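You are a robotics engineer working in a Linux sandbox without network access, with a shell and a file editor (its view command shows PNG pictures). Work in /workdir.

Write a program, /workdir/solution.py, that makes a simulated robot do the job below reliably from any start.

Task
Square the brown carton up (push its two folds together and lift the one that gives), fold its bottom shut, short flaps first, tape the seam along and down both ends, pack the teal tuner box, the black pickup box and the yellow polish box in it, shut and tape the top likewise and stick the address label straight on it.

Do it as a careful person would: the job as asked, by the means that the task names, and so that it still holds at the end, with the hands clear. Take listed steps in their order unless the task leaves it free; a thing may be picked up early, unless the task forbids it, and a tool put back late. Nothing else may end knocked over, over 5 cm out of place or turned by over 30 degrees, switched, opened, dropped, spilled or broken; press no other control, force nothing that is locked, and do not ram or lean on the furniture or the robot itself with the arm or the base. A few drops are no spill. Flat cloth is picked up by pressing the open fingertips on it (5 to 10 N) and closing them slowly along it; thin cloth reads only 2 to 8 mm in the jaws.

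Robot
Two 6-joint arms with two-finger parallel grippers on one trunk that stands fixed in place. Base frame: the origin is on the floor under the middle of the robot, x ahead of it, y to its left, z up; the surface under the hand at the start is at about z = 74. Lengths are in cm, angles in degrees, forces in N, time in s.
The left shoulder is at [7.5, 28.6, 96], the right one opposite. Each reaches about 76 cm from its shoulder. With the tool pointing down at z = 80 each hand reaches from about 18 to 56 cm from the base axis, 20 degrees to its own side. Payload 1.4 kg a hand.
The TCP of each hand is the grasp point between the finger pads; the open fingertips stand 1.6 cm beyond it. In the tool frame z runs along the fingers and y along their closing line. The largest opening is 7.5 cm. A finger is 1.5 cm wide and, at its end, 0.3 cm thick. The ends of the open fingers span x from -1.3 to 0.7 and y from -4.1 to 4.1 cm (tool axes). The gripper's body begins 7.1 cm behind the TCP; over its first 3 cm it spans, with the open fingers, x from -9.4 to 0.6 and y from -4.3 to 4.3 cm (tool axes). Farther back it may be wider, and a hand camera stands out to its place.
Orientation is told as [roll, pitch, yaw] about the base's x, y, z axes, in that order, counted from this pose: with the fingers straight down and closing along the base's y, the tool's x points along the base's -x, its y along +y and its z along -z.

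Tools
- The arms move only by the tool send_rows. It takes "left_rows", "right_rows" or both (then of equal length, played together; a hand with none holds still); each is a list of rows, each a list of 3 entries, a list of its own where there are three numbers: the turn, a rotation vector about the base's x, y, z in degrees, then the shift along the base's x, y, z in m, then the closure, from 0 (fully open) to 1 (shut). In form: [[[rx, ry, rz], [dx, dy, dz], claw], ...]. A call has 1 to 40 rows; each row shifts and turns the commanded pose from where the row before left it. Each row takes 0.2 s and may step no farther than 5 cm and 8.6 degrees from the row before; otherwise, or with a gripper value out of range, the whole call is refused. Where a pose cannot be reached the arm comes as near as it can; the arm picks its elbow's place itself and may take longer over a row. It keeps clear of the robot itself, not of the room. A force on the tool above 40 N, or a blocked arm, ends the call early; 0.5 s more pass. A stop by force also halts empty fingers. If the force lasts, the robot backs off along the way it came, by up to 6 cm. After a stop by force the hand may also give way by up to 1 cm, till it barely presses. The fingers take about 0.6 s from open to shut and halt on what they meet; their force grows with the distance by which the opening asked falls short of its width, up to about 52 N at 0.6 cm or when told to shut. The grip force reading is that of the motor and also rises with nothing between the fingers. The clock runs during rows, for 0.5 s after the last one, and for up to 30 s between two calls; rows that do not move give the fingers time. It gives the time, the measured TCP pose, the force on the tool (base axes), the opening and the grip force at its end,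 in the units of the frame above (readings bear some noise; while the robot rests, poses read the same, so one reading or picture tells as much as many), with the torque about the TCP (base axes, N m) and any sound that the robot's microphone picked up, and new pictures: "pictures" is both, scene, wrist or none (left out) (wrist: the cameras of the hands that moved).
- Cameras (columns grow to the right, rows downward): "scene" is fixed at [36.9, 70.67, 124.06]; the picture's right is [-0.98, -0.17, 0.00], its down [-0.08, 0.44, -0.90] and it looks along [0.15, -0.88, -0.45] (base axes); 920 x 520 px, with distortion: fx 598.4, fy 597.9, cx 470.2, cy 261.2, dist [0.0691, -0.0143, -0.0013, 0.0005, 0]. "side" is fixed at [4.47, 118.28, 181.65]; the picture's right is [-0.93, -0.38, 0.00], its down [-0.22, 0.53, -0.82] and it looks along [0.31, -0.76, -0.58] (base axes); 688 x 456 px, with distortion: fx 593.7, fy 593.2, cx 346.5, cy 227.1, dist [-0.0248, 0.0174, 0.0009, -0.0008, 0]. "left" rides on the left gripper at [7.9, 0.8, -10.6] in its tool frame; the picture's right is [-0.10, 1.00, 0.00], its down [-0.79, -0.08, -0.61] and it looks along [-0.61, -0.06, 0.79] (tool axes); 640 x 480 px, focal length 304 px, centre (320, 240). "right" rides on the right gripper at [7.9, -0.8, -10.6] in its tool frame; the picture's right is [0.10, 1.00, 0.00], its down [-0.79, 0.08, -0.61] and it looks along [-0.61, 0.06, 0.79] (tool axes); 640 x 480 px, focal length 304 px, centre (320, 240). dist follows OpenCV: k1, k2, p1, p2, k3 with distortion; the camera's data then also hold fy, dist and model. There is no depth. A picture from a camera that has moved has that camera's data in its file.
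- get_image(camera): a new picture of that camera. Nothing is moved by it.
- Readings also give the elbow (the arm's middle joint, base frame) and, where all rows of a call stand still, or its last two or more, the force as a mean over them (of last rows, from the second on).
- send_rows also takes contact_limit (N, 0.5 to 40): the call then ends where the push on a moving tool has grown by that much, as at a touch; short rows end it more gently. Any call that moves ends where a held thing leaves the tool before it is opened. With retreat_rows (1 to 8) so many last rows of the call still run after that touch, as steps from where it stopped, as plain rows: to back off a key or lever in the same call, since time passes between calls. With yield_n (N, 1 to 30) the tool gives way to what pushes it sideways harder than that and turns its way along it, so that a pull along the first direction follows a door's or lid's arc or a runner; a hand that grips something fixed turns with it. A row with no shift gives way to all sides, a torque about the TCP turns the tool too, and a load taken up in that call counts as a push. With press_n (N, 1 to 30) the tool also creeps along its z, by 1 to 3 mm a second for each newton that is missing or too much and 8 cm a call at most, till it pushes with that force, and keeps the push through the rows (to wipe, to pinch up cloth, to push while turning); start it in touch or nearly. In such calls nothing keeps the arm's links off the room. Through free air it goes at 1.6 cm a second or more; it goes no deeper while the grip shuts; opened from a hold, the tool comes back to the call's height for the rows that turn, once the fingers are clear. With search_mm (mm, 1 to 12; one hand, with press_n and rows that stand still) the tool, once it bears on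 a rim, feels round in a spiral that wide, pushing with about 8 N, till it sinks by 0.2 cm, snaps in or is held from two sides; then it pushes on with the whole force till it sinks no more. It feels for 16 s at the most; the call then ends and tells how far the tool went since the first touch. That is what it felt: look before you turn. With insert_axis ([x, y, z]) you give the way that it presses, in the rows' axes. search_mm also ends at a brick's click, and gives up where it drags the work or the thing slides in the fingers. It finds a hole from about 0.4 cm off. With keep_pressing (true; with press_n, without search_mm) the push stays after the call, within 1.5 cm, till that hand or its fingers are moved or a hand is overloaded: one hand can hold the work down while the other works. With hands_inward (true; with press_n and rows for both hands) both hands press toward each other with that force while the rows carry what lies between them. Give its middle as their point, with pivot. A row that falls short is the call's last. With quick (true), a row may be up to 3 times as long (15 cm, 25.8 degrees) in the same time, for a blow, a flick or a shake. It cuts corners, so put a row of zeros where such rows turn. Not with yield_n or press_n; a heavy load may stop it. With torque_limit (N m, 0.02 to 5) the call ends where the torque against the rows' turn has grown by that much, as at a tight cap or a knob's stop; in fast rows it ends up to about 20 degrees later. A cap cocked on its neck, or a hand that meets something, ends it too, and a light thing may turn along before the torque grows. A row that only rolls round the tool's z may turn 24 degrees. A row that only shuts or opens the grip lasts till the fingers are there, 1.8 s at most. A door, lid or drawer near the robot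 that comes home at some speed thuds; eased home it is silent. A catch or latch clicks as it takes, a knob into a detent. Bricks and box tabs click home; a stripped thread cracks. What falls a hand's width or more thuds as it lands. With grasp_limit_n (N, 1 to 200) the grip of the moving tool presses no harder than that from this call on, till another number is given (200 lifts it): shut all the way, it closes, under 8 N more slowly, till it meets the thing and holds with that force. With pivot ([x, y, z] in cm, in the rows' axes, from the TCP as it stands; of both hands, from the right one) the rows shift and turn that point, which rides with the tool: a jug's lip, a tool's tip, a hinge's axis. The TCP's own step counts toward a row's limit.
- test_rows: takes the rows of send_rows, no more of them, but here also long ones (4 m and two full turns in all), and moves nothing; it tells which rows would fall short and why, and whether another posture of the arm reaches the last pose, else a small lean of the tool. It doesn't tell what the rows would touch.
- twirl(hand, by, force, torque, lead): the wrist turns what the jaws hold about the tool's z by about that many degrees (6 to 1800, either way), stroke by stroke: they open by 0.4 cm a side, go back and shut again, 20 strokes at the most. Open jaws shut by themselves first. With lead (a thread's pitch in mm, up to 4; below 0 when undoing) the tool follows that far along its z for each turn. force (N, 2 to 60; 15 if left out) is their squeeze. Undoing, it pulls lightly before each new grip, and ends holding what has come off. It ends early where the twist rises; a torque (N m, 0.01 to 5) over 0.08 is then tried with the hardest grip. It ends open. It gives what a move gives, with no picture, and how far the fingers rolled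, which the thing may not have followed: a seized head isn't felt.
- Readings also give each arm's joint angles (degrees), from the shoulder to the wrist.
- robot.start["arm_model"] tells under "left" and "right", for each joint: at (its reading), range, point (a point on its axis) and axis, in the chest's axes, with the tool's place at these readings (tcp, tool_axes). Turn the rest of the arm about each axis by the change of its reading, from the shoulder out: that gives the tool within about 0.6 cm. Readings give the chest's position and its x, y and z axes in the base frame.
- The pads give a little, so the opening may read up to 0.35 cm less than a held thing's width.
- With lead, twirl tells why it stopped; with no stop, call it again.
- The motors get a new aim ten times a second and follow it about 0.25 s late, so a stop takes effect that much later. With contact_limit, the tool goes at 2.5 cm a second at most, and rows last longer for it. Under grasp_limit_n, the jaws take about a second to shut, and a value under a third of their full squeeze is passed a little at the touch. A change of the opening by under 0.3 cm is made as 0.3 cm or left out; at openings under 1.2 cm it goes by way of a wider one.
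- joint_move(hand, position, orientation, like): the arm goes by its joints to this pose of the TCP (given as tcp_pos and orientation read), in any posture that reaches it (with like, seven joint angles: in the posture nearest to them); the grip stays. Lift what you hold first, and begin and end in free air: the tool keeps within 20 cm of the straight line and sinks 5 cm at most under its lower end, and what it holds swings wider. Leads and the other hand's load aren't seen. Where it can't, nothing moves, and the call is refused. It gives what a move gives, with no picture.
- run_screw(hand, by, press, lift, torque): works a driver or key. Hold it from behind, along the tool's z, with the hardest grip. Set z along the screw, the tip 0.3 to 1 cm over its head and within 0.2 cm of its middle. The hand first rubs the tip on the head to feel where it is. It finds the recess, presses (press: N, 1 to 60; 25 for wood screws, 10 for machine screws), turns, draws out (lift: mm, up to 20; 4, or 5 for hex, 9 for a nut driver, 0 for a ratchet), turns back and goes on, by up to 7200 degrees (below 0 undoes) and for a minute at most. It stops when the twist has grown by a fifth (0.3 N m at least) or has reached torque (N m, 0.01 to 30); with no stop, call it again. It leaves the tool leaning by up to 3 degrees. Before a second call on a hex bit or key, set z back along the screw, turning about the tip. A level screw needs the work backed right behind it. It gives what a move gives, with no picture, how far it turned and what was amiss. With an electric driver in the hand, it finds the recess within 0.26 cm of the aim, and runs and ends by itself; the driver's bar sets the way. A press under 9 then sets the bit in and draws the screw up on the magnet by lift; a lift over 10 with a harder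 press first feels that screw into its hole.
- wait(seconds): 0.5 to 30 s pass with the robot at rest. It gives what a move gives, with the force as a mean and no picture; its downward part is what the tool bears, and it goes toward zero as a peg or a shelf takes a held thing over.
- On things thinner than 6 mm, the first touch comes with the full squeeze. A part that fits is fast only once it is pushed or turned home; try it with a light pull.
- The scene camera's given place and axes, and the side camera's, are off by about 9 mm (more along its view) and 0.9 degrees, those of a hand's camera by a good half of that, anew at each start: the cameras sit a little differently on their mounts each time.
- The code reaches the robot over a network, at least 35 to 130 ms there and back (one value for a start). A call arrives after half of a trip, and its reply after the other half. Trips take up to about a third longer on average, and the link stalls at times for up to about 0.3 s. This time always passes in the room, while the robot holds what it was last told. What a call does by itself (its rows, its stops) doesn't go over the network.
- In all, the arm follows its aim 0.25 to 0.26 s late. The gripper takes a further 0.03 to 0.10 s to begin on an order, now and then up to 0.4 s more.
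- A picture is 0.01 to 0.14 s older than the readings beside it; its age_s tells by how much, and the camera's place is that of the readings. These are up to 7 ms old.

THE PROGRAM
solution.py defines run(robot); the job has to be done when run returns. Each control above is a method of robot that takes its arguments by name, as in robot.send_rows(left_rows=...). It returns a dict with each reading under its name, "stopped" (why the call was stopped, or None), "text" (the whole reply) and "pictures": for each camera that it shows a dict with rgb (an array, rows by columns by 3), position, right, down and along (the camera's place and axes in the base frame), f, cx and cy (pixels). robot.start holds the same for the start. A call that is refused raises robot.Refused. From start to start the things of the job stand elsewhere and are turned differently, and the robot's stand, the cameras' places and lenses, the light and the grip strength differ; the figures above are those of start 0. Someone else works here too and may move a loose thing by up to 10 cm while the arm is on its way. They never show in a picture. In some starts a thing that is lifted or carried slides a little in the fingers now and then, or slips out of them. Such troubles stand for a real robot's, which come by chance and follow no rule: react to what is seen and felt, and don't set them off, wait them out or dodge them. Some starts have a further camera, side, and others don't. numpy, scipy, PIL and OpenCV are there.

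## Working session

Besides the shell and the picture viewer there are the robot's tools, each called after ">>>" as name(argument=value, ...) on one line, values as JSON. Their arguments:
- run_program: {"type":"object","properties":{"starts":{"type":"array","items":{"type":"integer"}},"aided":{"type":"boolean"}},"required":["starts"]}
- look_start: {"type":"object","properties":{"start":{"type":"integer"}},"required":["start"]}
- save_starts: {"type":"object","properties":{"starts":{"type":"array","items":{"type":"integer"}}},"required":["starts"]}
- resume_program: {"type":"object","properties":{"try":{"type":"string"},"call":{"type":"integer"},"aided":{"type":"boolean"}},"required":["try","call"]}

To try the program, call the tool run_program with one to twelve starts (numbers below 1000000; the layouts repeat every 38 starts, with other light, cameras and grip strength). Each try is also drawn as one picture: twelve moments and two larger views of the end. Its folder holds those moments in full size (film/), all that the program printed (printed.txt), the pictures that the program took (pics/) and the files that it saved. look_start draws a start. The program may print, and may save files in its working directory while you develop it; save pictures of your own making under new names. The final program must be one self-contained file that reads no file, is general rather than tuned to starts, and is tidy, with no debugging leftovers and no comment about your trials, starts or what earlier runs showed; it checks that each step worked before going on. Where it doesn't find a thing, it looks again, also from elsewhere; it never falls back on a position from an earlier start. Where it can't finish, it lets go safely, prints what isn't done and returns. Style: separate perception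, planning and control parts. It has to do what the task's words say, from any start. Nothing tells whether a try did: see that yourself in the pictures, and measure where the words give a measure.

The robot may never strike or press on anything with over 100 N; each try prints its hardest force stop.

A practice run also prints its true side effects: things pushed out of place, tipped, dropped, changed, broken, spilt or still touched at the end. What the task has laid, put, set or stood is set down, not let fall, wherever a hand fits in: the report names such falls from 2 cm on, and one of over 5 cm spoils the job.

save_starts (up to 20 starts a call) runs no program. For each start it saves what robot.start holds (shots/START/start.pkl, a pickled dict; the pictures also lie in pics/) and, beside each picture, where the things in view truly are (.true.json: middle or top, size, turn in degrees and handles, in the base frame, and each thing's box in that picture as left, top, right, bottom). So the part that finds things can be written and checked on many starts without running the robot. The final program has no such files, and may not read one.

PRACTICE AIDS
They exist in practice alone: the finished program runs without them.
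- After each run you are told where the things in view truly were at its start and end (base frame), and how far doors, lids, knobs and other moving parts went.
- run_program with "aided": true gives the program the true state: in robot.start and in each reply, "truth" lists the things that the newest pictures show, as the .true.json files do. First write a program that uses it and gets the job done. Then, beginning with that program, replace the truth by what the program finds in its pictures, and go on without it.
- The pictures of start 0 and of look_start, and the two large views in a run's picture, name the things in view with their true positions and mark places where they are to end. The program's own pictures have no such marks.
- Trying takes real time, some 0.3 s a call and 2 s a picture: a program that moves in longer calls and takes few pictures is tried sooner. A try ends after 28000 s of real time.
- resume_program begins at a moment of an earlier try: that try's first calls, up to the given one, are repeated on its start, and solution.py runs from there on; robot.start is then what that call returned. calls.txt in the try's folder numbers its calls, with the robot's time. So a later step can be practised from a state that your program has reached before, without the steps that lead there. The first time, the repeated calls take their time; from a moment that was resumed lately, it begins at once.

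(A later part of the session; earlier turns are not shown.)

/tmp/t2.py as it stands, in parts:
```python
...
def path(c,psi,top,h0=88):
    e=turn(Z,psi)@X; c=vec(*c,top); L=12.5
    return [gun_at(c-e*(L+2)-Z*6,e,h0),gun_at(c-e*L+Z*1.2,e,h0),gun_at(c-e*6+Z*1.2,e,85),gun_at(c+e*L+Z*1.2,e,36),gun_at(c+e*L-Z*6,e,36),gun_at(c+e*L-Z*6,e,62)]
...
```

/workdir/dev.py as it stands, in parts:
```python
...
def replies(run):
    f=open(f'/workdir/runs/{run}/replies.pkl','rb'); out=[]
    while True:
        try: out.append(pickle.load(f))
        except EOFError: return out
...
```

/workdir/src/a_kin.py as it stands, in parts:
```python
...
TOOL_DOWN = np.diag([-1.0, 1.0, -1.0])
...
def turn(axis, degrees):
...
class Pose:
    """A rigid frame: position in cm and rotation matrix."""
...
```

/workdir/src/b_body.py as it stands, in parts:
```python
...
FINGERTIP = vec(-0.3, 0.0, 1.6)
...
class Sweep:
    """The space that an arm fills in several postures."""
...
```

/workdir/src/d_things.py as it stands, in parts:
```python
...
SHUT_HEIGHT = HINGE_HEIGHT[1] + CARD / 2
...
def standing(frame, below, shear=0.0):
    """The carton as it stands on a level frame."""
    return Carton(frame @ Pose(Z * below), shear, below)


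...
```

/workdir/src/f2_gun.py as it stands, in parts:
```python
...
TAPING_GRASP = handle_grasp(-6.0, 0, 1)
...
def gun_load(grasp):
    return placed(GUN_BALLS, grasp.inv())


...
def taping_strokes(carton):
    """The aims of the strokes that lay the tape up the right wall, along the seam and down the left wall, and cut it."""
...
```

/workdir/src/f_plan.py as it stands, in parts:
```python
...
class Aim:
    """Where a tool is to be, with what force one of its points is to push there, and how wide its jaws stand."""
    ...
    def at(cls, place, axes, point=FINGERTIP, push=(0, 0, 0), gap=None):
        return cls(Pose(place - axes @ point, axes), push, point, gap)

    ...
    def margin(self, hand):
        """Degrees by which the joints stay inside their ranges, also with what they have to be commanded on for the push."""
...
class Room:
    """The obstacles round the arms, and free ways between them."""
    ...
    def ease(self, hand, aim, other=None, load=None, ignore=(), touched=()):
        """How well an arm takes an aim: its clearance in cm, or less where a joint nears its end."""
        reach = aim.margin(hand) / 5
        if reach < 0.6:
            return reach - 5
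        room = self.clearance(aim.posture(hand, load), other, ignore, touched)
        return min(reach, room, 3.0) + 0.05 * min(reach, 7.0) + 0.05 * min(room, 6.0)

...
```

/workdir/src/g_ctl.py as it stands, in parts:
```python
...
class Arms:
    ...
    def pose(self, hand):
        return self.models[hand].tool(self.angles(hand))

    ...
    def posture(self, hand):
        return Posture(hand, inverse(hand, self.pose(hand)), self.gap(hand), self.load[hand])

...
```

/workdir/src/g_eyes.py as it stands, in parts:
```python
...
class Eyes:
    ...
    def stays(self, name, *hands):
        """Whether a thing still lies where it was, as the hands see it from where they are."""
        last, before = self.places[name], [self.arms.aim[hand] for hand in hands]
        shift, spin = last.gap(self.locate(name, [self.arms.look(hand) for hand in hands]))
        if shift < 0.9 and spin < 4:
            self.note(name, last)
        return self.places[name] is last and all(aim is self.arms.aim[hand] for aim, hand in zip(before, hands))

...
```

```bash
cd /workdir && cat src/h3_taping.py && sed -n 1,104p src/f2_gun.py
```

```text
# ---------------------------------------------------------------- control: the tape gun

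HANDLE_GAP = (1.4, 2.6)


class Taping(Skill):
    """Works the tape gun with the left hand."""

    def grasp(self, over, around):
        """Shuts the jaws on the handle, unless the gun no longer lies where it did. Returns whether they hold it."""
        arms = self.arms
        arms.travel("left", over)
        if not self.eyes.stays(GUN, "left"):
            return False
        arms.move({"left": around}, 1.5)
        arms.settle("left")
        arms.grip("left", 0.0, grasp_limit_n=FULL_GRIP)
        if not self.holds():
            self.let_go(around, over)
        return self.holds()

    def holds(self):
        return HANDLE_GAP[0] < self.arms.gap("left") < HANDLE_GAP[1]

    def let_go(self, around, over):
        self.arms.move({"left": around}, rest=2)
        self.arms.move({"left": over}, 1.5)

    def swing(self, goals):
        """Drags the lying gun to one of some poses. Returns whether it did."""
        aims, goal = plan_swing(self.room, self.eyes.places[GUN], goals, self.arms.posture("right"))
        if not self.grasp(*aims[:2]):
            return False
        self.arms.move({"left": aims[3:-2]}, 1.5)
        self.let_go(*aims[-2:])
        self.eyes.note(GUN, goal)
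        self.eyes.refresh(GUN, "left")
        return True

    def pick_up(self):
        """Turns the gun on the table till it can be taken as taping needs it, and lifts it."""
        arms, eyes = self.arms, self.eyes
        for _ in range(7):
            parks = plan_parks(self.room, eyes.table)
            if taking_ease(self.room, eyes.places[GUN]) < min(0.8, taking_ease(self.room, parks[0]) - 0.7):
                self.swing(parks)
            elif self.grasp(*taking_aims(eyes.places[GUN])):
                eyes.forget(GUN)
                arms.load["left"], arms.weight["left"] = gun_load(TAPING_GRASP), (GUN_WEIGHT, TAPING_GRASP.inv()(GUN_MIDDLE))
                arms.move({"left": arms.aim["left"].away(Z * 7)}, 1.2)
                return
        raise Trouble("the hand does not get hold of the tape gun")

    def lay_down(self):
        arms, parks = self.arms, plan_parks(self.room, self.eyes.table)
        over, around = taking_aims(parks[0])
        arms.travel("left", over.changed(gap=0.0))
        arms.settle("left")
        arms.move({"left": around.changed(gap=0.0, push=-Z * 3)}, 0.8)
        arms.load["left"], arms.weight["left"] = None, (0.0, FINGERTIP)
        self.let_go(around, over)
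        self.eyes.note(GUN, parks[0])
        self.eyes.refresh(GUN, "left")

    def stroke(self, aims):
        self.arms.move({"left": aims}, 0.7)

    def tape(self, aside):
        """Tapes the seam while the right hand holds the flaps down; aside are its aims for making way."""
        arms, strokes = self.arms, taping_strokes(self.eyes.carton)
        arms.travel("left", strokes["near"][0])
        arms.move({"left": strokes["near"][1]}, 1.0)
        arms.settle("left")
        for name in ("start", "up", "over"):
            self.stroke(strokes[name])
        arms.move({"right": aside}, 1.0)
        arms.settle("right", within=0.25)
        for name in ("along", "down", "cut"):
            self.stroke(strokes[name])
        arms.move({"right": aside[1]}, 1.5)


# ---------------------------------------------------------------- planning: the tape gun

def handle_grasp(along, pitch, camera):
    """The tool's pose in the gun's frame, with the hand's camera toward the nose (1) or the handle's end (-1)."""
    return Pose((along, HANDLE_Y, -0.5), tool_axes(turn(Y, -pitch) @ -Z, X * camera))


TAPE_FORCE = 8.0
TAPING_GRASP = handle_grasp(-6.0, 0, 1)
PARKS = [Pose((x, y, TABLE_Z + GUN_WIDTH / 2), turn(Z, heading)) @ Pose(-ROLL)
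         for x, y, heading in itertools.product(range(32, 41, 2), range(22, 33, 2), (25, 32, 39, 46, 53))]


def gun_load(grasp):
    return placed(GUN_BALLS, grasp.inv())


def swing_poses(start, goal, count=6):
    """Poses of the lying gun on the way from one pose to another, turning about its roll."""
    hub = Pose(ROLL)
    return [(start @ hub).toward(goal @ hub, k / (count - 1)) @ hub.inv() for k in range(count)]


def swing_options(poses):
    for along, pitch in itertools.product((-7.5, -9.0, -10.5), (20, 10, 0, -10, -20, -30)):
        aims = [Aim(pose @ handle_grasp(along, pitch, -1), gap=0.0) for pose in poses]
        first, last = aims[0].changed(gap=6.0), aims[-1].changed(gap=6.0)
        yield abs(pitch) / 40 + abs(along + 9) / 10, [first.away(Z * 6), first] + aims + [last, last.away(Z * 6)]


def plan_swing(room, start, goals, other):
    """The left hand's aims that drag the lying gun to the first of some poses that it can be brought to."""
    for goal in goals:
        poses = swing_poses(start, goal)
        if min(room.space(pose(GUN_BALLS[:, :3]), [GUN]) for pose in poses[1:]) < 2.0:
            continue
        touched = [[block.on(pose) for block in GUN_BLOCKS[:2]] for pose in poses[:1] * 2 + poses + poses[-1:] * 2]
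        aims = room.rank("left", swing_options(poses), other, ignore=(GUN, "table"), touched=touched, least=0.1, enough=2.0)[1]
        if aims:
            return aims, goal
    raise Trouble("there is no room to turn the tape gun")


def taking_aims(gun):
    around = Aim(gun @ TAPING_GRASP, gap=6.0)
    return [around.away(Z * 6), around]


def taking_ease(room, gun):
    return min(room.ease("left", aim, ignore=(GUN, "table")) for aim in taking_aims(gun))


def park_worth(room, table, gun):
    """How well the gun lies on the table, clear of other things, and to hand for taping."""
    place = min(room.space(gun(GUN_BALLS[:, :3]), [GUN]) - 2.1, -table.distances(gun(GUN_MIDDLE) - Z * 10) - 1.5)
    return place if place < 0 else min(place, taking_ease(room, gun))


def plan_parks(room, table):
    """The poses in which the gun may lie for the left hand to take it up for taping, the best first."""
    return sorted(PARKS, key=lambda gun: np.linalg.norm(gun(ROLL)[:2] - (36, 28)) / 30 - park_worth(room, table, gun))[:12]


def gun_on(carton, along, height, handle):
    """The gun with its roller at a place over the seam and its handle raised by an angle from the way it goes."""
    nose = turn(Y, -handle) @ -X
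    axes = carton.pose.R @ np.column_stack([nose, np.cross(Y, nose), Y])
    return Pose(carton.pose(along, 0, height) - axes @ ROLLER, axes)


def roller_aim(carton, along, height, handle, ahead=0.0, up=0.0):
    """The left hand's aim that puts the roller at a place over the seam and presses it ahead and up."""
    return Aim(gun_on(carton, along, height, handle) @ TAPING_GRASP, carton.pose.R @ vec(ahead, 0, up), TAPING_GRASP.inv()(ROLLER), 0.0)


def taping_strokes(carton):
    """The aims of the strokes that lay the tape up the right wall, along the seam and down the left wall, and cut it."""
    end, top, press = WALL_HALF[0] + CARD / 2 + ROLLER_RADIUS, SHUT_HEIGHT + ROLLER_RADIUS, TAPE_FORCE
    strokes = {"near": [(-end - 3, 0.6, 88), (-end - 0.6, 0.6, 88)],
               "start": [(-end, 0.6, 88, press)],
               "up": [(-end, 0.2, 88, press), (-end, 4.4, 88, press)],
               "over": [(-end - 0.4, 4.4, 88), (-end - 0.4, top + 0.8, 88), (-10, top + 0.8, 88), (-10, top, 88, 0, -press - 2),
                        (-6.8, top, 86, 0, -press - 2)],
               "along": [(-1, top, 68, 0, -press - 1), (5, top, 52, 0, -press), (9.9, top, 42, 0, -press)],
               "down": [(9.9, top + 0.7, 42), (end + 0.7, top + 0.7, 38), (end + 0.6, 4.3, 36), (end, 4.3, 36, -press), (end, 0.3, 36, -press)],
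               "cut": [(end, -0.7, 38, -4), (end, -0.7, 58, -4), (end + 3, -0.2, 52)]}
    return {name: [roller_aim(carton, *station) for station in stations] for name, stations in strokes.items()}


def plan_hold(room, carton):
    """The right hand's aims that hold the flaps down, clear of the left hand's strokes with the gun."""
    strokes = taping_strokes(carton)
    if min(aim.margin("left") for aims in strokes.values() for aim in aims) < 3:
        raise Trouble("the carton stands where it cannot be taped")
    early, late = (Sweep([aim.posture("left", gun_load(TAPING_GRASP)) for name in names for aim in strokes[name]])
                   for names in (("near", "up", "over"), ("along", "down", "cut")))
    return room.choose("right", fin_options(carton), [None] * 4 + [early] * 3 + [late], ignore=[CARTON], least=0.0)


WORK_PLACES = ((41, 2, 38), (43.5, -1, 38), (41, -1, 38), (43.5, 2, 41), (41, 5, 39), (43.5, -4, 36), (38.5, 2, 43), (38.5, 5, 43))
```

```bash
cd /workdir && sed -n '/after long_flaps/,/== turn_over/p' runs/077_start29/log.txt | grep -v agree | cut -c1-150 | sed 's/  */ /g' | head -90; python3 - <<'EOF'
import sys; sys.path.insert(0,'/workdir')
from dev import *
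print([(n,r.get('heard')) for n,r,T in replies('077_start29') if r.get('heard')])
EOF
```

```text
 after long_flaps [ 0. -0. -0.1] [-0.1 -0. -0. ]
 TRUE [41.6 -0.3 87.1] 38.0 up 180 wall 89.6 B [87, 86, 41, 32] T [1, 0, 1, 1]
#117 t232 l [ 36. 13.2 104.3] F3 g4.48 w 89.6 
#119 t235 r [ 31.8 -7.1 106.2] F4 g2.96 w 89.6 
 TRUE [41.6 -0.3 87.1] 38.0 up 180 wall 89.6 B [87, 86, 41, 32] T [1, 0, 1, 1]
#121 t239 l [ 30.9 32.2 102.7] F2 g4.48 w 89.6 
#122 t245 r [ 42.2 6.3 102.3] F6 g0.0 w 89.6 
#123 t246 r [ 42.2 6.3 102.3] F3 g0.0 w 89.6 
#124 t247 r [ 42.3 6.1 102.1] F6 g0.0 w 89.6 
#125 t248 r [ 42.2 6.2 102.1] F2 g0.0 w 89.6 
#126 t251 r [43.1 4.2 91.9] F24 g0.0 w 89.9 
#127 t252 r [43. 4.2 91.7] F26 g0.0 w 89.9 
#128 t252 r [43. 4.2 91.6] F30 g0.0 w 89.9 
#129 t253 r [43. 4.4 91.7] F35 g0.0 w 89.9 
#130 t256 l [ 35.3 12.1 104.4] F1 g4.48 w 89.9 
 TRUE [42.6 -1.5 87. ] 38.0 up 179 wall 89.9 B [90, 90, 82, 90] T [1, 0, -4, 13]
 after hold_down [0. 0.2 0.1] [-0.1 -0.4 -0.8]
 TRUE [42.6 -1.5 87. ] 38.0 up 179 wall 89.9 B [90, 90, 82, 90] T [1, 0, -4, 13]
== tape from call 132 cpu 36
 swing [38. 28.] 46 cpu 0.05
#133 t259 l [44.4 27.4 81. ] F1 g6.0 w 89.9 
 note tape gun [52.9 29.7] 3 err [0.6 0.2] -0.4
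 note tape gun [52.7 29.5] 3 err [ 0.4 -0. ] -0.5
#135 t260 l [44.3 27.4 75. ] F1 g6.0 w 89.9 
#136 t261 l [44.2 27.4 74.8] F2 g6.0 w 89.9 
#137 t262 l [44.2 27.5 74.8] F2 g2.18 w 89.9 
#138 t266 l [31.4 17. 74.9] F6 g2.18 w 89.9 
#139 t267 l [31.3 17.1 74.9] F3 g5.98 w 89.9 
#140 t268 l [31. 17.2 80.8] F2 g5.98 w 89.9 
 note tape gun [36.1 24.7] 46 err [0.3 0.4] -1.0
 note tape gun [36. 24.4] 46 err [0.3 0.1] -1.0
#142 t275 l [32.9 18.6 80.9] F2 g5.98 w 89.9 
 note tape gun [36.1 24.3] 46 err [0.3 0. ] -1.3
 note tape gun [36. 24.4] 46 err [0.3 0.1] -1.0
#144 t277 l [32.9 18.6 74.9] F2 g5.98 w 90.0 
#145 t277 l [33. 18.7 74.7] F1 g5.98 w 90.0 
#146 t278 l [32.9 18.7 74.7] F2 g5.98 w 90.0 
#147 t280 l [32.9 18.6 74.8] F2 g2.18 w 90.0 
#148 t282 l [33.2 19.1 80.6] F1 g0.0 w 90.0 stopped in row 6 (left hand): the held thing left the tool; the commanded pose is now the measured one sto
#149 t289 l [ 29.6 -14.3 110.1] F2 g0.0 w 90.0 
#150 t290 l [ 31.5 -13. 110. ] F4 g0.0 w 90.0 
#151 t291 l [ 31.4 -12.9 109.1] F2 g0.0 w 90.0 
#152 t292 l [ 31.5 -12.9 108.5] F3 g0.0 w 90.0 
#153 t293 l [ 31.6 -12.9 108.4] F3 g0.0 w 90.0 
#154 t294 l [ 34.5 -10.3 107.8] F4 g0.0 w 90.0 
 stroke miss [6.4 1.2 0.3] R [0.1 0.4 1.3]
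 TRUE [42.2 -1. 87.1] 38.0 up 180 wall 90.0 B [90, 90, 79, 89] T [1, 0, 0, 9]
#156 t296 l [ 34.7 -10.2 111.4] F3 g0.0 w 90.0 
 stroke miss [6.6 1.4 0.1] R [0.1 0.4 1.3]
 TRUE [42.2 -1. 87.1] 38.0 up 180 wall 90.0 B [90, 90, 79, 89] T [1, 0, 0, 9]
#158 t298 l [ 31.9 -12.6 114.3] F2 g0.0 w 90.0 left hand out of reach, approached as far as the arm can: row 8 (row 8: the arm would meet the other a
 stroke miss [0. 0. 0.] R [0.1 0.4 1.3]
 TRUE [42.2 -1. 87.1] 38.0 up 180 wall 90.0 B [90, 90, 79, 89] T [1, 0, 0, 9]
#160 t302 r [48. -0.5 93.4] F6 g0.0 w 89.9 
#161 t303 r [47.8 -1. 93.2] F4 g0.0 w 89.9 
#162 t304 r [47.8 -1.2 93.3] F7 g0.0 w 89.9 
#163 t310 l [ 47.3 -0.5 111.6] F4 g0.0 w 89.9 
#164 t316 l [ 62.4 10.9 109. ] F8 g0.0 w 89.8 
 stroke miss [ 1.3 0.2 -1.7] R [ 0.1 -0. 1. ]
 TRUE [42.1 0.5 87.1] 36.0 up 180 wall 89.8 B [89, 89, 47, 79] T [1, 0, 0, 2]
#166 t322 l [ 62.8 11.5 102.4] F2 g0.0 w 89.8 
 stroke miss [-5.2 2.7 3.1] R [ 0.1 -0.1 1. ]
 TRUE [42.1 0.5 87.1] 36.0 up 180 wall 89.8 B [89, 89, 47, 79] T [1, 0, 0, 2]
#168 t327 l [ 64.1 12. 106.3] F6 g0.0 w 89.8 
 stroke miss [-0.3 -0.3 1.1] R [ 0.1 -0.1 0.9]
 TRUE [42.1 0.5 87.1] 36.0 up 180 wall 89.8 B [89, 89, 47, 79] T [1, 0, 0, 2]
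#170 t328 r [47.6 0.4 97.9] F3 g0.0 w 89.7 
#171 t335 l [33.3 19.4 81.1] F2 g0.0 w 89.7 
#172 t336 l [33.2 19.2 80.9] F1 g0.0 w 89.7 
#173 t336 l [33.1 18.9 80.8] F1 g0.0 w 89.7 
#174 t337 l [32.9 19. 80.7] F2 g0.0 w 89.7 
#175 t340 l [32.6 19.2 78.5] F7 g0.0 w 89.7 stopped in row 7 (left hand): the force on the tool passed its limit at 56 N (the readings are from after 
#176 t341 l [33.3 20.4 78.4] F8 g4.9 w 89.7 stopped in row 3 (left hand): the force on the tool passed its limit at 60 N (the readings are from after 
#177 t342 l [31.8 19. 80.6] F2 g5.96 w 89.7 
 note tape gun [36.1 24.7] 46 err [-1.1 0.3] -9.0
 note tape gun [37.6 24.5] 54 err [0.4 0. ] -0.9
#179 t345 r [ 33.1 -15.1 103.2] F4 g0.0 w 89.7 
#181 t348 l [ 47.6 10.6 100.3] F6 g5.96 w 89.7 
#183 t350 l [ 31.8 6. 105. ] F2 g5.96 w 89.7 
#185 t352 r [ 35.8 -13. 108.9] F4 g0.0 w 89.7 
 TRUE [41.8 1.1 87.1] 37.0 up 180 wall 89.7 B [87, 87, 46, 51] T [1, 0, 1, 0]
== turn_over from call 186 cpu 40
[]
```

```bash
cd /workdir
cat > /tmp/t.py <<'EOF'
import sys,time; sys.path.insert(0,'/workdir')
from dev import *
room=Room()
below=float(sys.argv[1])
for x,y,hd in ((43.5,-1,38),(38.5,2,43),(41,2,38),(41,-1,30),(41,2,55)):
    K=standing(Pose((x,y,74),turn(Z,hd)),below); S=taping_strokes(K)
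    early=Sweep([a.posture("left",gun_load(TAPING_GRASP)) for n in ("near","up","over") for a in S[n]])
    late=Sweep([a.posture("left",gun_load(TAPING_GRASP)) for n in ("along","down","cut") for a in S[n]])
    print((x,y,hd),'left margin',round(min(a.margin('left') for A in S.values() for a in A)))
    for name,sw,pts in (('open',early,None),('tip',early,1),('aside',late,-5.5)):
      row=[]
      for lean in (0,10,20,30,40):
        best=(-9,)
        for along in (-4,-1,2,5,8):
          for d in range(0,360,15):   # direction in which the wrist lies
            for twist in ((0,180) if pts is None else range(0,360,30)):
              if pts is None and abs(math.cos(math.radians(d)))<0.6: continue
              R=K.pose.R@turn(Z,d)@turn(Y,lean)@turn(Z,twist)@TOOL_DOWN
              a=Aim.at(K.pose(along,pts or 0,SHUT_HEIGHT),R,FINGERTIP,-Z*12,0.0 if pts else 6.0)
              if a.margin('right')<5*best[0]: continue
              e=room.ease('right',a,sw)
              if e>best[0]: best=(round(e,1),along,d,twist)
        row.append(' '.join(map(str,best)).ljust(18))
      print('  ',name.ljust(6),*row)
EOF
export OMP_NUM_THREADS=1; python3 /tmp/t.py 13.2 & python3 /tmp/t.py 5.27 > /tmp/x.txt; wait; cat /tmp/x.txt
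```

```text
(43.5, -1, 38) left margin 32
   open   -4.6 -4 45 0       -4.3 -4 225 180    -3.4 -1 135 180    -1.9 -1 225 180    -0.4 2 225 180    
   tip    -2.9 -4 345 270    -0.9 -1 255 0      1.1 -1 270 330     2.4 2 240 30       2.4 2 240 30      
   aside  -1.4 -4 15 240     0.3 -4 225 90      1.9 -4 240 90      3.5 -4 225 90      3.5 -4 225 120    
(38.5, 2, 43) left margin 31
   open   -2.7 -4 135 180    -3.9 2 135 180     -3.3 5 225 180     -1.7 2 225 180     -0.3 2 225 180    
   tip    -2.4 -4 0 270      -0.5 -1 255 0      1.4 -1 270 330     2.9 2 240 30       2.6 5 225 30      
   aside  -1.2 -4 0 330      0.3 -4 240 90      2.0 -4 240 90      3.5 -4 225 90      3.5 -4 225 120    
(41, 2, 38) left margin 28
   open   -4.5 -4 135 180    -3.9 -1 135 180    -3.1 2 225 180     -1.0 2 225 180     0.6 5 225 180     
   tip    -1.9 -4 330 300    0.4 -1 270 0       2.1 2 240 30       3.0 2 240 30       3.1 5 225 30      
   aside  -1.4 -4 15 240     0.3 -4 240 90      2.0 -4 240 90      3.5 -4 225 90      3.5 -4 225 120    
(41, -1, 30) left margin 24
   open   -1.5 -4 315 0      -2.8 2 135 180     -2.0 5 225 180     -0.1 8 225 180     1.6 8 225 180     
   tip    -1.2 -1 345 300    1.5 -1 270 0       3.4 2 240 30       3.5 5 225 60       3.5 8 225 60      
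   aside  -1.2 -4 0 330      0.6 -4 270 60      2.2 -4 255 60      3.5 -4 225 90      3.5 -4 240 90     
(41, 2, 55) left margin 35
   open   -4.7 -4 225 0      -3.4 -4 225 0      -1.6 -1 225 0      -1.2 2 225 0       -0.5 2 225 0      
   tip    -4.3 -4 15 240     -3.0 -4 255 0      -1.4 -4 255 0      -0.3 -1 240 0      -0.2 2 225 30     
   aside  -1.5 -4 345 270    -0.4 -4 195 120    1.8 -4 225 90      3.3 -4 225 90      3.5 -4 210 120    
(43.5, -1, 38) left margin 29
   open   -2.9 -4 225 180    -1.9 -4 315 0      -3.5 2 150 180     -2.0 -1 225 180    -0.3 2 225 180    
   tip    -2.6 -4 345 300    -0.5 -1 240 30     1.2 -1 255 0       2.6 2 240 30       2.8 5 225 30      
   aside  -1.1 -4 330 0      0.7 -4 270 60      2.3 -4 255 60      3.5 -4 240 90      3.5 -4 240 90     
(38.5, 2, 43) left margin 25
   open   -2.5 -4 315 0      -1.3 -4 315 0      -3.1 2 225 180     -1.6 2 225 180     -0.2 5 225 180    
   tip    -2.2 -4 345 300    0.0 -1 240 30      1.8 -1 270 0       3.0 2 240 30       3.0 5 225 30      
   aside  -1.1 -4 330 0      0.7 -4 270 60      2.5 -4 270 60      3.5 -4 240 90      3.5 -4 240 90     
(41, 2, 38) left margin 27
   open   -2.0 -1 315 0      -1.1 -4 315 0      -2.7 2 225 180     -1.0 2 225 180     0.5 5 225 180     
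   tip    -1.8 -4 0 270      0.5 -1 270 0       2.3 2 255 0        3.1 2 240 30       3.1 5 225 30      
   aside  -1.1 -4 330 0      0.7 -4 270 60      2.5 -4 270 60      3.5 -4 240 90      3.5 -4 240 90     
(41, -1, 30) left margin 26
   open   -1.1 -1 315 0      -1.0 -4 315 0      -1.9 5 225 180     0.0 8 225 180      1.7 8 225 180     
   tip    -0.9 2 330 300     1.7 -1 270 0       3.4 2 240 30       3.5 5 225 60       3.5 8 225 60      
   aside  -1.0 -4 0 330      0.8 -4 270 60      2.5 -4 270 60      3.5 -4 255 60      3.5 -4 255 90     
(41, 2, 55) left margin 18
   open   -3.2 -4 195 180    -2.6 -1 210 180    -1.5 -1 225 0      -0.7 2 225 0       -0.2 5 225 0      
   tip    -3.1 -4 345 0      -2.7 -1 150 180    -1.2 -4 255 0      0.1 -1 240 30      0.8 2 240 0       
   aside  -1.2 -4 330 0      0.4 -4 225 90      2.0 -4 225 90      3.5 -4 225 90      3.5 -4 225 120    
```

```bash
cd /workdir && wc -l src/*.py && cat b.sh && cat src/f2_flaps.py
```

```text
   158 src/a_kin.py
    94 src/b_body.py
   183 src/c_calib.py
   101 src/c_view.py
    86 src/d_things.py
   100 src/e_fit.py
   141 src/e_things.py
    90 src/f2_asquare.py
   127 src/f2_boxes.py
   164 src/f2_clamp.py
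    95 src/f2_flaps.py
   115 src/f2_gun.py
   190 src/f_plan.py
   180 src/g_ctl.py
   143 src/g_eyes.py
   159 src/h1_carton.py
    70 src/h2_folding.py
    82 src/h3_taping.py
    90 src/h4_packing.py
    52 src/h9_job.py
   104 src/x_dev.py
  2524 total
#!/bin/bash
cd /workdir; ./build.sh src/a_kin.py src/b_body.py src/c_calib.py src/c_view.py src/d_things.py src/e_fit.py src/e_things.py src/f_plan.py src/f2_*.py src/g_ctl.py src/g_eyes.py src/h[0-9]_*.py src/x_dev.py "$@"


# ---------------------------------------------------------------- planning: folding the flaps

CREASE_TORQUE = (31.0, 46.0)
SPAN_OFFSET = 2.4
HOLD_FORCE = 17.0
FAR_FLAP_ANGLES = (0, 18, 35, 45, 56, 71)
PINCHED_UP_TO = 45


def crease_force(axis, angle, reach):
    return CREASE_TORQUE[axis] / reach * np.interp(angle, (0, 11, 60), (0, 1, 0.8))


def fold_options(carton, axis, side, stations, offsets, drag=0.0):
    """Ways to fold a flap with the pad of the outer finger; stations are (angle, reach from the hinge, gap)."""
    upright = carton.flap(axis, side, 0)
    across, out = upright.R[:, 0], upright.R[:, 2]
    tilts = [(tilt, fade) for tilt in range(-48, 49, 12) for fade in (0, 0.004)[:1 + (abs(tilt) > 20)]]
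    for offset, camera, (tilt, fade), lean, growth in itertools.product(offsets, (1, -1), tilts, (0, 12, 24, 36), (0, 0.15, 0.3)):
        aims = []
        for angle, reach, gap in stations:
            flap = carton.flap(axis, side, angle)
            axes = turn(across, lean + growth * angle) @ turn(out, tilt * (1 - fade * angle)) @ tool_axes(-Z, camera * across)
            outer = np.sign(axes[:, 1] @ out)
            corner = vec(-0.3 - np.sign(round(axes[2, 0], 3)), outer * (gap / 2 + 0.25 * (lean + (1 + growth) * angle > 90)), 1.6)
            push = -(flap.R[:, 2] + flap.R[:, 1] * drag * math.cos(math.radians(angle))) * crease_force(axis, angle, reach)
            place = flap(0, reach, CARD / 2) + carton.pose.R[:, 1 - axis] * offset
            aims.append(Aim.at(place, axes, corner, push, gap))
        beside = aims[0].away(out * (aims[0].gap / 2 - 0.5))
        yield lean / 60 + growth / 2 + abs(tilt) / 150 + abs(offset - offsets[0]) / 10, [beside.away(Z * 3.5), beside] + aims


def span_aim(carton, angle, load=1.0):
    """The open left hand with one fingertip on the left short flap; at 90 degrees the other meets the right one."""
    flap = carton.flap(0, 1, angle)
    side = carton.pose.R[:, 1]
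    axes = turn(carton.pose.R[:, 0], -28) @ tool_axes(-Z, side)
    corner = vec(0.7, FULL_GAP / 2, 1.6)
    reach = WALL_HALF[0] - FULL_GAP / 2
    return Aim.at(flap(SPAN_OFFSET, reach, CARD / 2), axes, corner, -flap.R[:, 2] * load * crease_force(0, angle, reach), FULL_GAP)


def pinch_options(carton):
    """Ways for the right hand to take the far long flap by its corner, turn it, and push it on with the jaws ajar."""
    seam = carton.pose.R[:, 0]
    for tilt in range(30, 81, 5):
        aims = []
        for angle in FAR_FLAP_ANGLES:
            flap, held = carton.flap(1, -1, angle), carton.flap(1, -1, min(angle, PINCHED_UP_TO))
            axes = turn(held.R[:, 2], tilt) @ tool_axes(-held.R[:, 1], -seam)
            if angle <= PINCHED_UP_TO:
                aims.append(Aim.at(flap(0, 6.6, 0) - seam * 9.4, axes, vec(-0.3, 0, 0.3), -Z * max(0, angle - 20) / 3.5, 0.0))
            else:
                pad = vec(0.7, np.sign(axes[:, 1] @ held.R[:, 2]) * 1.3, 1.6)
                aims.append(Aim.at(flap(0, 5.4, CARD / 2) - seam * 8.5, axes, pad, -Z * 13, 2.6))
        around = aims[0].changed(gap=3.0)
        yield abs(tilt - 55) / 100, [around.away(-around.pose.R[:, 2] * 4.5), around] + aims


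def fin_options(carton):
    """Ways for the shut right hand to press both long flaps down with the edge of its fin, laid across the seam,
    and later to press beside the seam."""
    tip = vec(-1.3, 0, 1.6)
    stations = ((4.2, 9.0, 0), (4.2, 6.3, 1), (3.8, 4.0, 6), (3.4, 1.8, 11), (2.6, 0.0, HOLD_FORCE),
                (2.6, 1.5, 0), (-5.0, 1.5, 0), (-5.0, 0.0, HOLD_FORCE - 1))
    for along, swing, roll in itertools.product((1, 4, 7), (95, 80, 65, 50), (0, -15, -30)):
        axes = carton.pose.R @ turn(Z, swing) @ turn(Y, 2 - roll / 6) @ turn(X, roll) @ tool_axes(X - Z, X + Z)
        aims = [Aim.at(carton.pose(along, across, SHUT_HEIGHT + height), axes, tip, -Z * force, 0.0) for across, height, force in stations]
        yield abs(swing - 85) / 60 + abs(roll) / 40 + abs(along - 3) / 12, aims


def plan_short_flaps(room, carton):
    """The aims with which the left and the right hand fold the short flaps in."""
    stations = {"left": [(angle, 6.4, 4.0) for angle in (0, 20, 40, 60, 75, 75, 75)],
                "right": [(0, 6.6, 3.8), (20, 6.6, 3.8), (40, 6.6, 3.8), (60, 6.4, 3.8), (78, 6.1, 3.8), (90, 5.3, 1.5), (102, 4.6, 1.5)]}
    touched = {hand: [carton.blocks(max(20, angle)) for angle, _, _ in some[:1] * 2 + some] for hand, some in stations.items()}
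    left = room.choose("left", fold_options(carton, 0, 1, stations["left"], [2.5]), ignore=[CARTON], touched=touched["left"])
    others = [aim.posture("left") for aim in left[:-1] + [span_aim(carton, 92)]]
    right = room.choose("right", fold_options(carton, 0, -1, stations["right"], [2.5, 1.5, 3.5]), others, ignore=[CARTON], touched=touched["right"])
    return left, right


def plan_far_flap(room, carton, left):
    """The right hand's aims at the far long flap: near it, about it, and at each of its angles."""
    touched = [carton.blocks(92, (-4, angle))[:-1] for angle in (0, 0) + FAR_FLAP_ANGLES]
    return room.choose("right", pinch_options(carton), left, ignore=[CARTON], touched=touched, least=0.3)


def plan_near_flap(room, carton, right):
    """The left hand's aims that push the near long flap down while the right hand holds the far one."""
    stations = [(angle, reach, 4.5) for angle, reach in ((0, 6.9), (12, 7.0), (24, 7.0), (38, 7.0), (56, 6.8), (74, 6.5), (91, 6.2))]
    touched = [carton.blocks(92, (max(20, angle), PINCHED_UP_TO)) for angle, _, _ in stations[:1] * 2 + stations]
    return room.choose("left", fold_options(carton, 1, 1, stations, [-3, -1]), right, ignore=[CARTON], touched=touched)
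```

```bash
cd /workdir && cat src/h2_folding.py src/h3_taping.py
```

```text
# ---------------------------------------------------------------- control: folding the flaps

FULL_GRIP = 200.0
SHUT = (90, 90)


class Folding(Skill):
    """Folds the four flaps of the carton's upper end in and holds them down."""

    def shut(self):
        """Leaves the right hand pressing across the seam; returns its aims for moving beside it."""
        self.short_flaps()
        self.long_flaps(self.far_flap())
        return self.hold_down()

    def short_flaps(self):
        """The open left hand is left holding them, with a fingertip on each."""
        arms, carton = self.arms, self.eyes.carton
        left, right = plan_short_flaps(self.room, carton)
        arms.travel("left", left[0])
        arms.travel("right", right[0])
        arms.move({"left": left[1], "right": right[1]})
        arms.settle(*SIDE)
        arms.move({"left": left[2:], "right": right[2:]}, 1.0)
        arms.move({"left": [left[5].away(0), left[4].away(0), left[3].away(Z), span_aim(carton, 28, 0)]}, 1.2)
        arms.settle("left")
        arms.move({"left": [span_aim(carton, *station) for station in ((45, 0.2), (60, 0.5), (76, 0.9), (93, 1.0))]}, 1.0)
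        seam = carton.pose.R[:, 0]
        arms.move({"left": arms.aim["left"].changed(push=-Z * 6, point=vec(0.7, 0, 1.6)),
                   "right": [right[7].away(shift) for shift in (0, Z * 2 - seam * 2, Z * 9 - seam * 6)]}, 1.5)

    def far_flap(self):
        """Bends the far long flap over the short ones; the right hand keeps hold of it. Returns that hand's aims."""
        arms, carton = self.arms, self.eyes.standing((90, 0), hands=["right"])
        far = plan_far_flap(self.room, carton, arms.posture("left"))
        arms.travel("right", far[0])
        arms.move({"right": far[1]}, 1.2)
        arms.settle("right")
        arms.grip("right", 0.0, grasp_limit_n=FULL_GRIP)
        arms.move({"right": far[3:6] + [far[5].changed(gap=far[6].gap)] + far[6:]}, 1.0)
        arms.withdraw("left", 12)
        arms.move({"right": [far[6].away(0), far[5].changed(gap=far[6].gap), far[5]]}, 1.0)
        return far

    def long_flaps(self, far):
        """Bends the near long flap down, while the right hand braces the carton by the far one; both stay half shut."""
        arms, carton = self.arms, self.eyes.standing((85, (0, PINCHED_UP_TO)), hands=["left"])
        near = plan_near_flap(self.room, carton, arms.posture("right"))
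        arms.travel("left", near[0])
        arms.move({"left": near[1]}, 1.2)
        arms.settle("left")
        yielding = [far[5]] * 6 + [far[5].toward(far[4], 0.5)]
        against = [aim.changed(push=aim.push - other.push * vec(0.9, 0.9, 0)) for aim, other in zip(yielding, near[2:])]
        arms.move({"left": near[2:], "right": against}, 0.8)
        arms.move({"left": [aim.away(0) for aim in near[7:4:-1]] + [near[5].away(Z * 4 + carton.pose.R[:, 1] * 2)]}, 1.5)
        arms.move({"right": far[4].changed(gap=3.0).away(0)}, rest=1)
        arms.withdraw("right", 5)

    def hold_down(self, flaps=(85, 40)):
        arms, carton = self.arms, self.eyes.standing(flaps)
        arms.travel("left", REST["left"])
        aims = plan_hold(self.room, carton)
        arms.travel("right", aims[0])
        arms.settle("right")
        arms.move({"right": aims[1:5]}, 0.8)
        arms.settle("right", within=0.25)
        self.eyes.standing(SHUT, hands=["left"], shears=[0])
        return aims[5:]


# ---------------------------------------------------------------- control: the tape gun

HANDLE_GAP = (1.4, 2.6)


class Taping(Skill):
    """Works the tape gun with the left hand."""

    def grasp(self, over, around):
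        """Shuts the jaws on the handle, unless the gun no longer lies where it did. Returns whether they hold it."""
        arms = self.arms
        arms.travel("left", over)
        if not self.eyes.stays(GUN, "left"):
            return False
        arms.move({"left": around}, 1.5)
        arms.settle("left")
        arms.grip("left", 0.0, grasp_limit_n=FULL_GRIP)
        if not self.holds():
            self.let_go(around, over)
        return self.holds()

    def holds(self):
        return HANDLE_GAP[0] < self.arms.gap("left") < HANDLE_GAP[1]

    def let_go(self, around, over):
        self.arms.move({"left": around}, rest=2)
        self.arms.move({"left": over}, 1.5)

    def swing(self, goals):
        """Drags the lying gun to one of some poses. Returns whether it did."""
        aims, goal = plan_swing(self.room, self.eyes.places[GUN], goals, self.arms.posture("right"))
        if not self.grasp(*aims[:2]):
            return False
        self.arms.move({"left": aims[3:-2]}, 1.5)
        self.let_go(*aims[-2:])
        self.eyes.note(GUN, goal)
        self.eyes.refresh(GUN, "left")
        return True

    def pick_up(self):
        """Turns the gun on the table till it can be taken as taping needs it, and lifts it."""
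        arms, eyes = self.arms, self.eyes
        for _ in range(7):
            parks = plan_parks(self.room, eyes.table)
            if taking_ease(self.room, eyes.places[GUN]) < min(0.8, taking_ease(self.room, parks[0]) - 0.7):
                self.swing(parks)
            elif self.grasp(*taking_aims(eyes.places[GUN])):
                eyes.forget(GUN)
                arms.load["left"], arms.weight["left"] = gun_load(TAPING_GRASP), (GUN_WEIGHT, TAPING_GRASP.inv()(GUN_MIDDLE))
                arms.move({"left": arms.aim["left"].away(Z * 7)}, 1.2)
                return
        raise Trouble("the hand does not get hold of the tape gun")

    def lay_down(self):
        arms, parks = self.arms, plan_parks(self.room, self.eyes.table)
        over, around = taking_aims(parks[0])
        arms.travel("left", over.changed(gap=0.0))
        arms.settle("left")
        arms.move({"left": around.changed(gap=0.0, push=-Z * 3)}, 0.8)
        arms.load["left"], arms.weight["left"] = None, (0.0, FINGERTIP)
        self.let_go(around, over)
        self.eyes.note(GUN, parks[0])
        self.eyes.refresh(GUN, "left")

    def stroke(self, aims):
        self.arms.move({"left": aims}, 0.7)

    def tape(self, aside):
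        """Tapes the seam while the right hand holds the flaps down; aside are its aims for making way."""
        arms, strokes = self.arms, taping_strokes(self.eyes.carton)
        arms.travel("left", strokes["near"][0])
        arms.move({"left": strokes["near"][1]}, 1.0)
        arms.settle("left")
        for name in ("start", "up", "over"):
            self.stroke(strokes[name])
        arms.move({"right": aside}, 1.0)
        arms.settle("right", within=0.25)
        for name in ("along", "down", "cut"):
            self.stroke(strokes[name])
        arms.move({"right": aside[1]}, 1.5)
```

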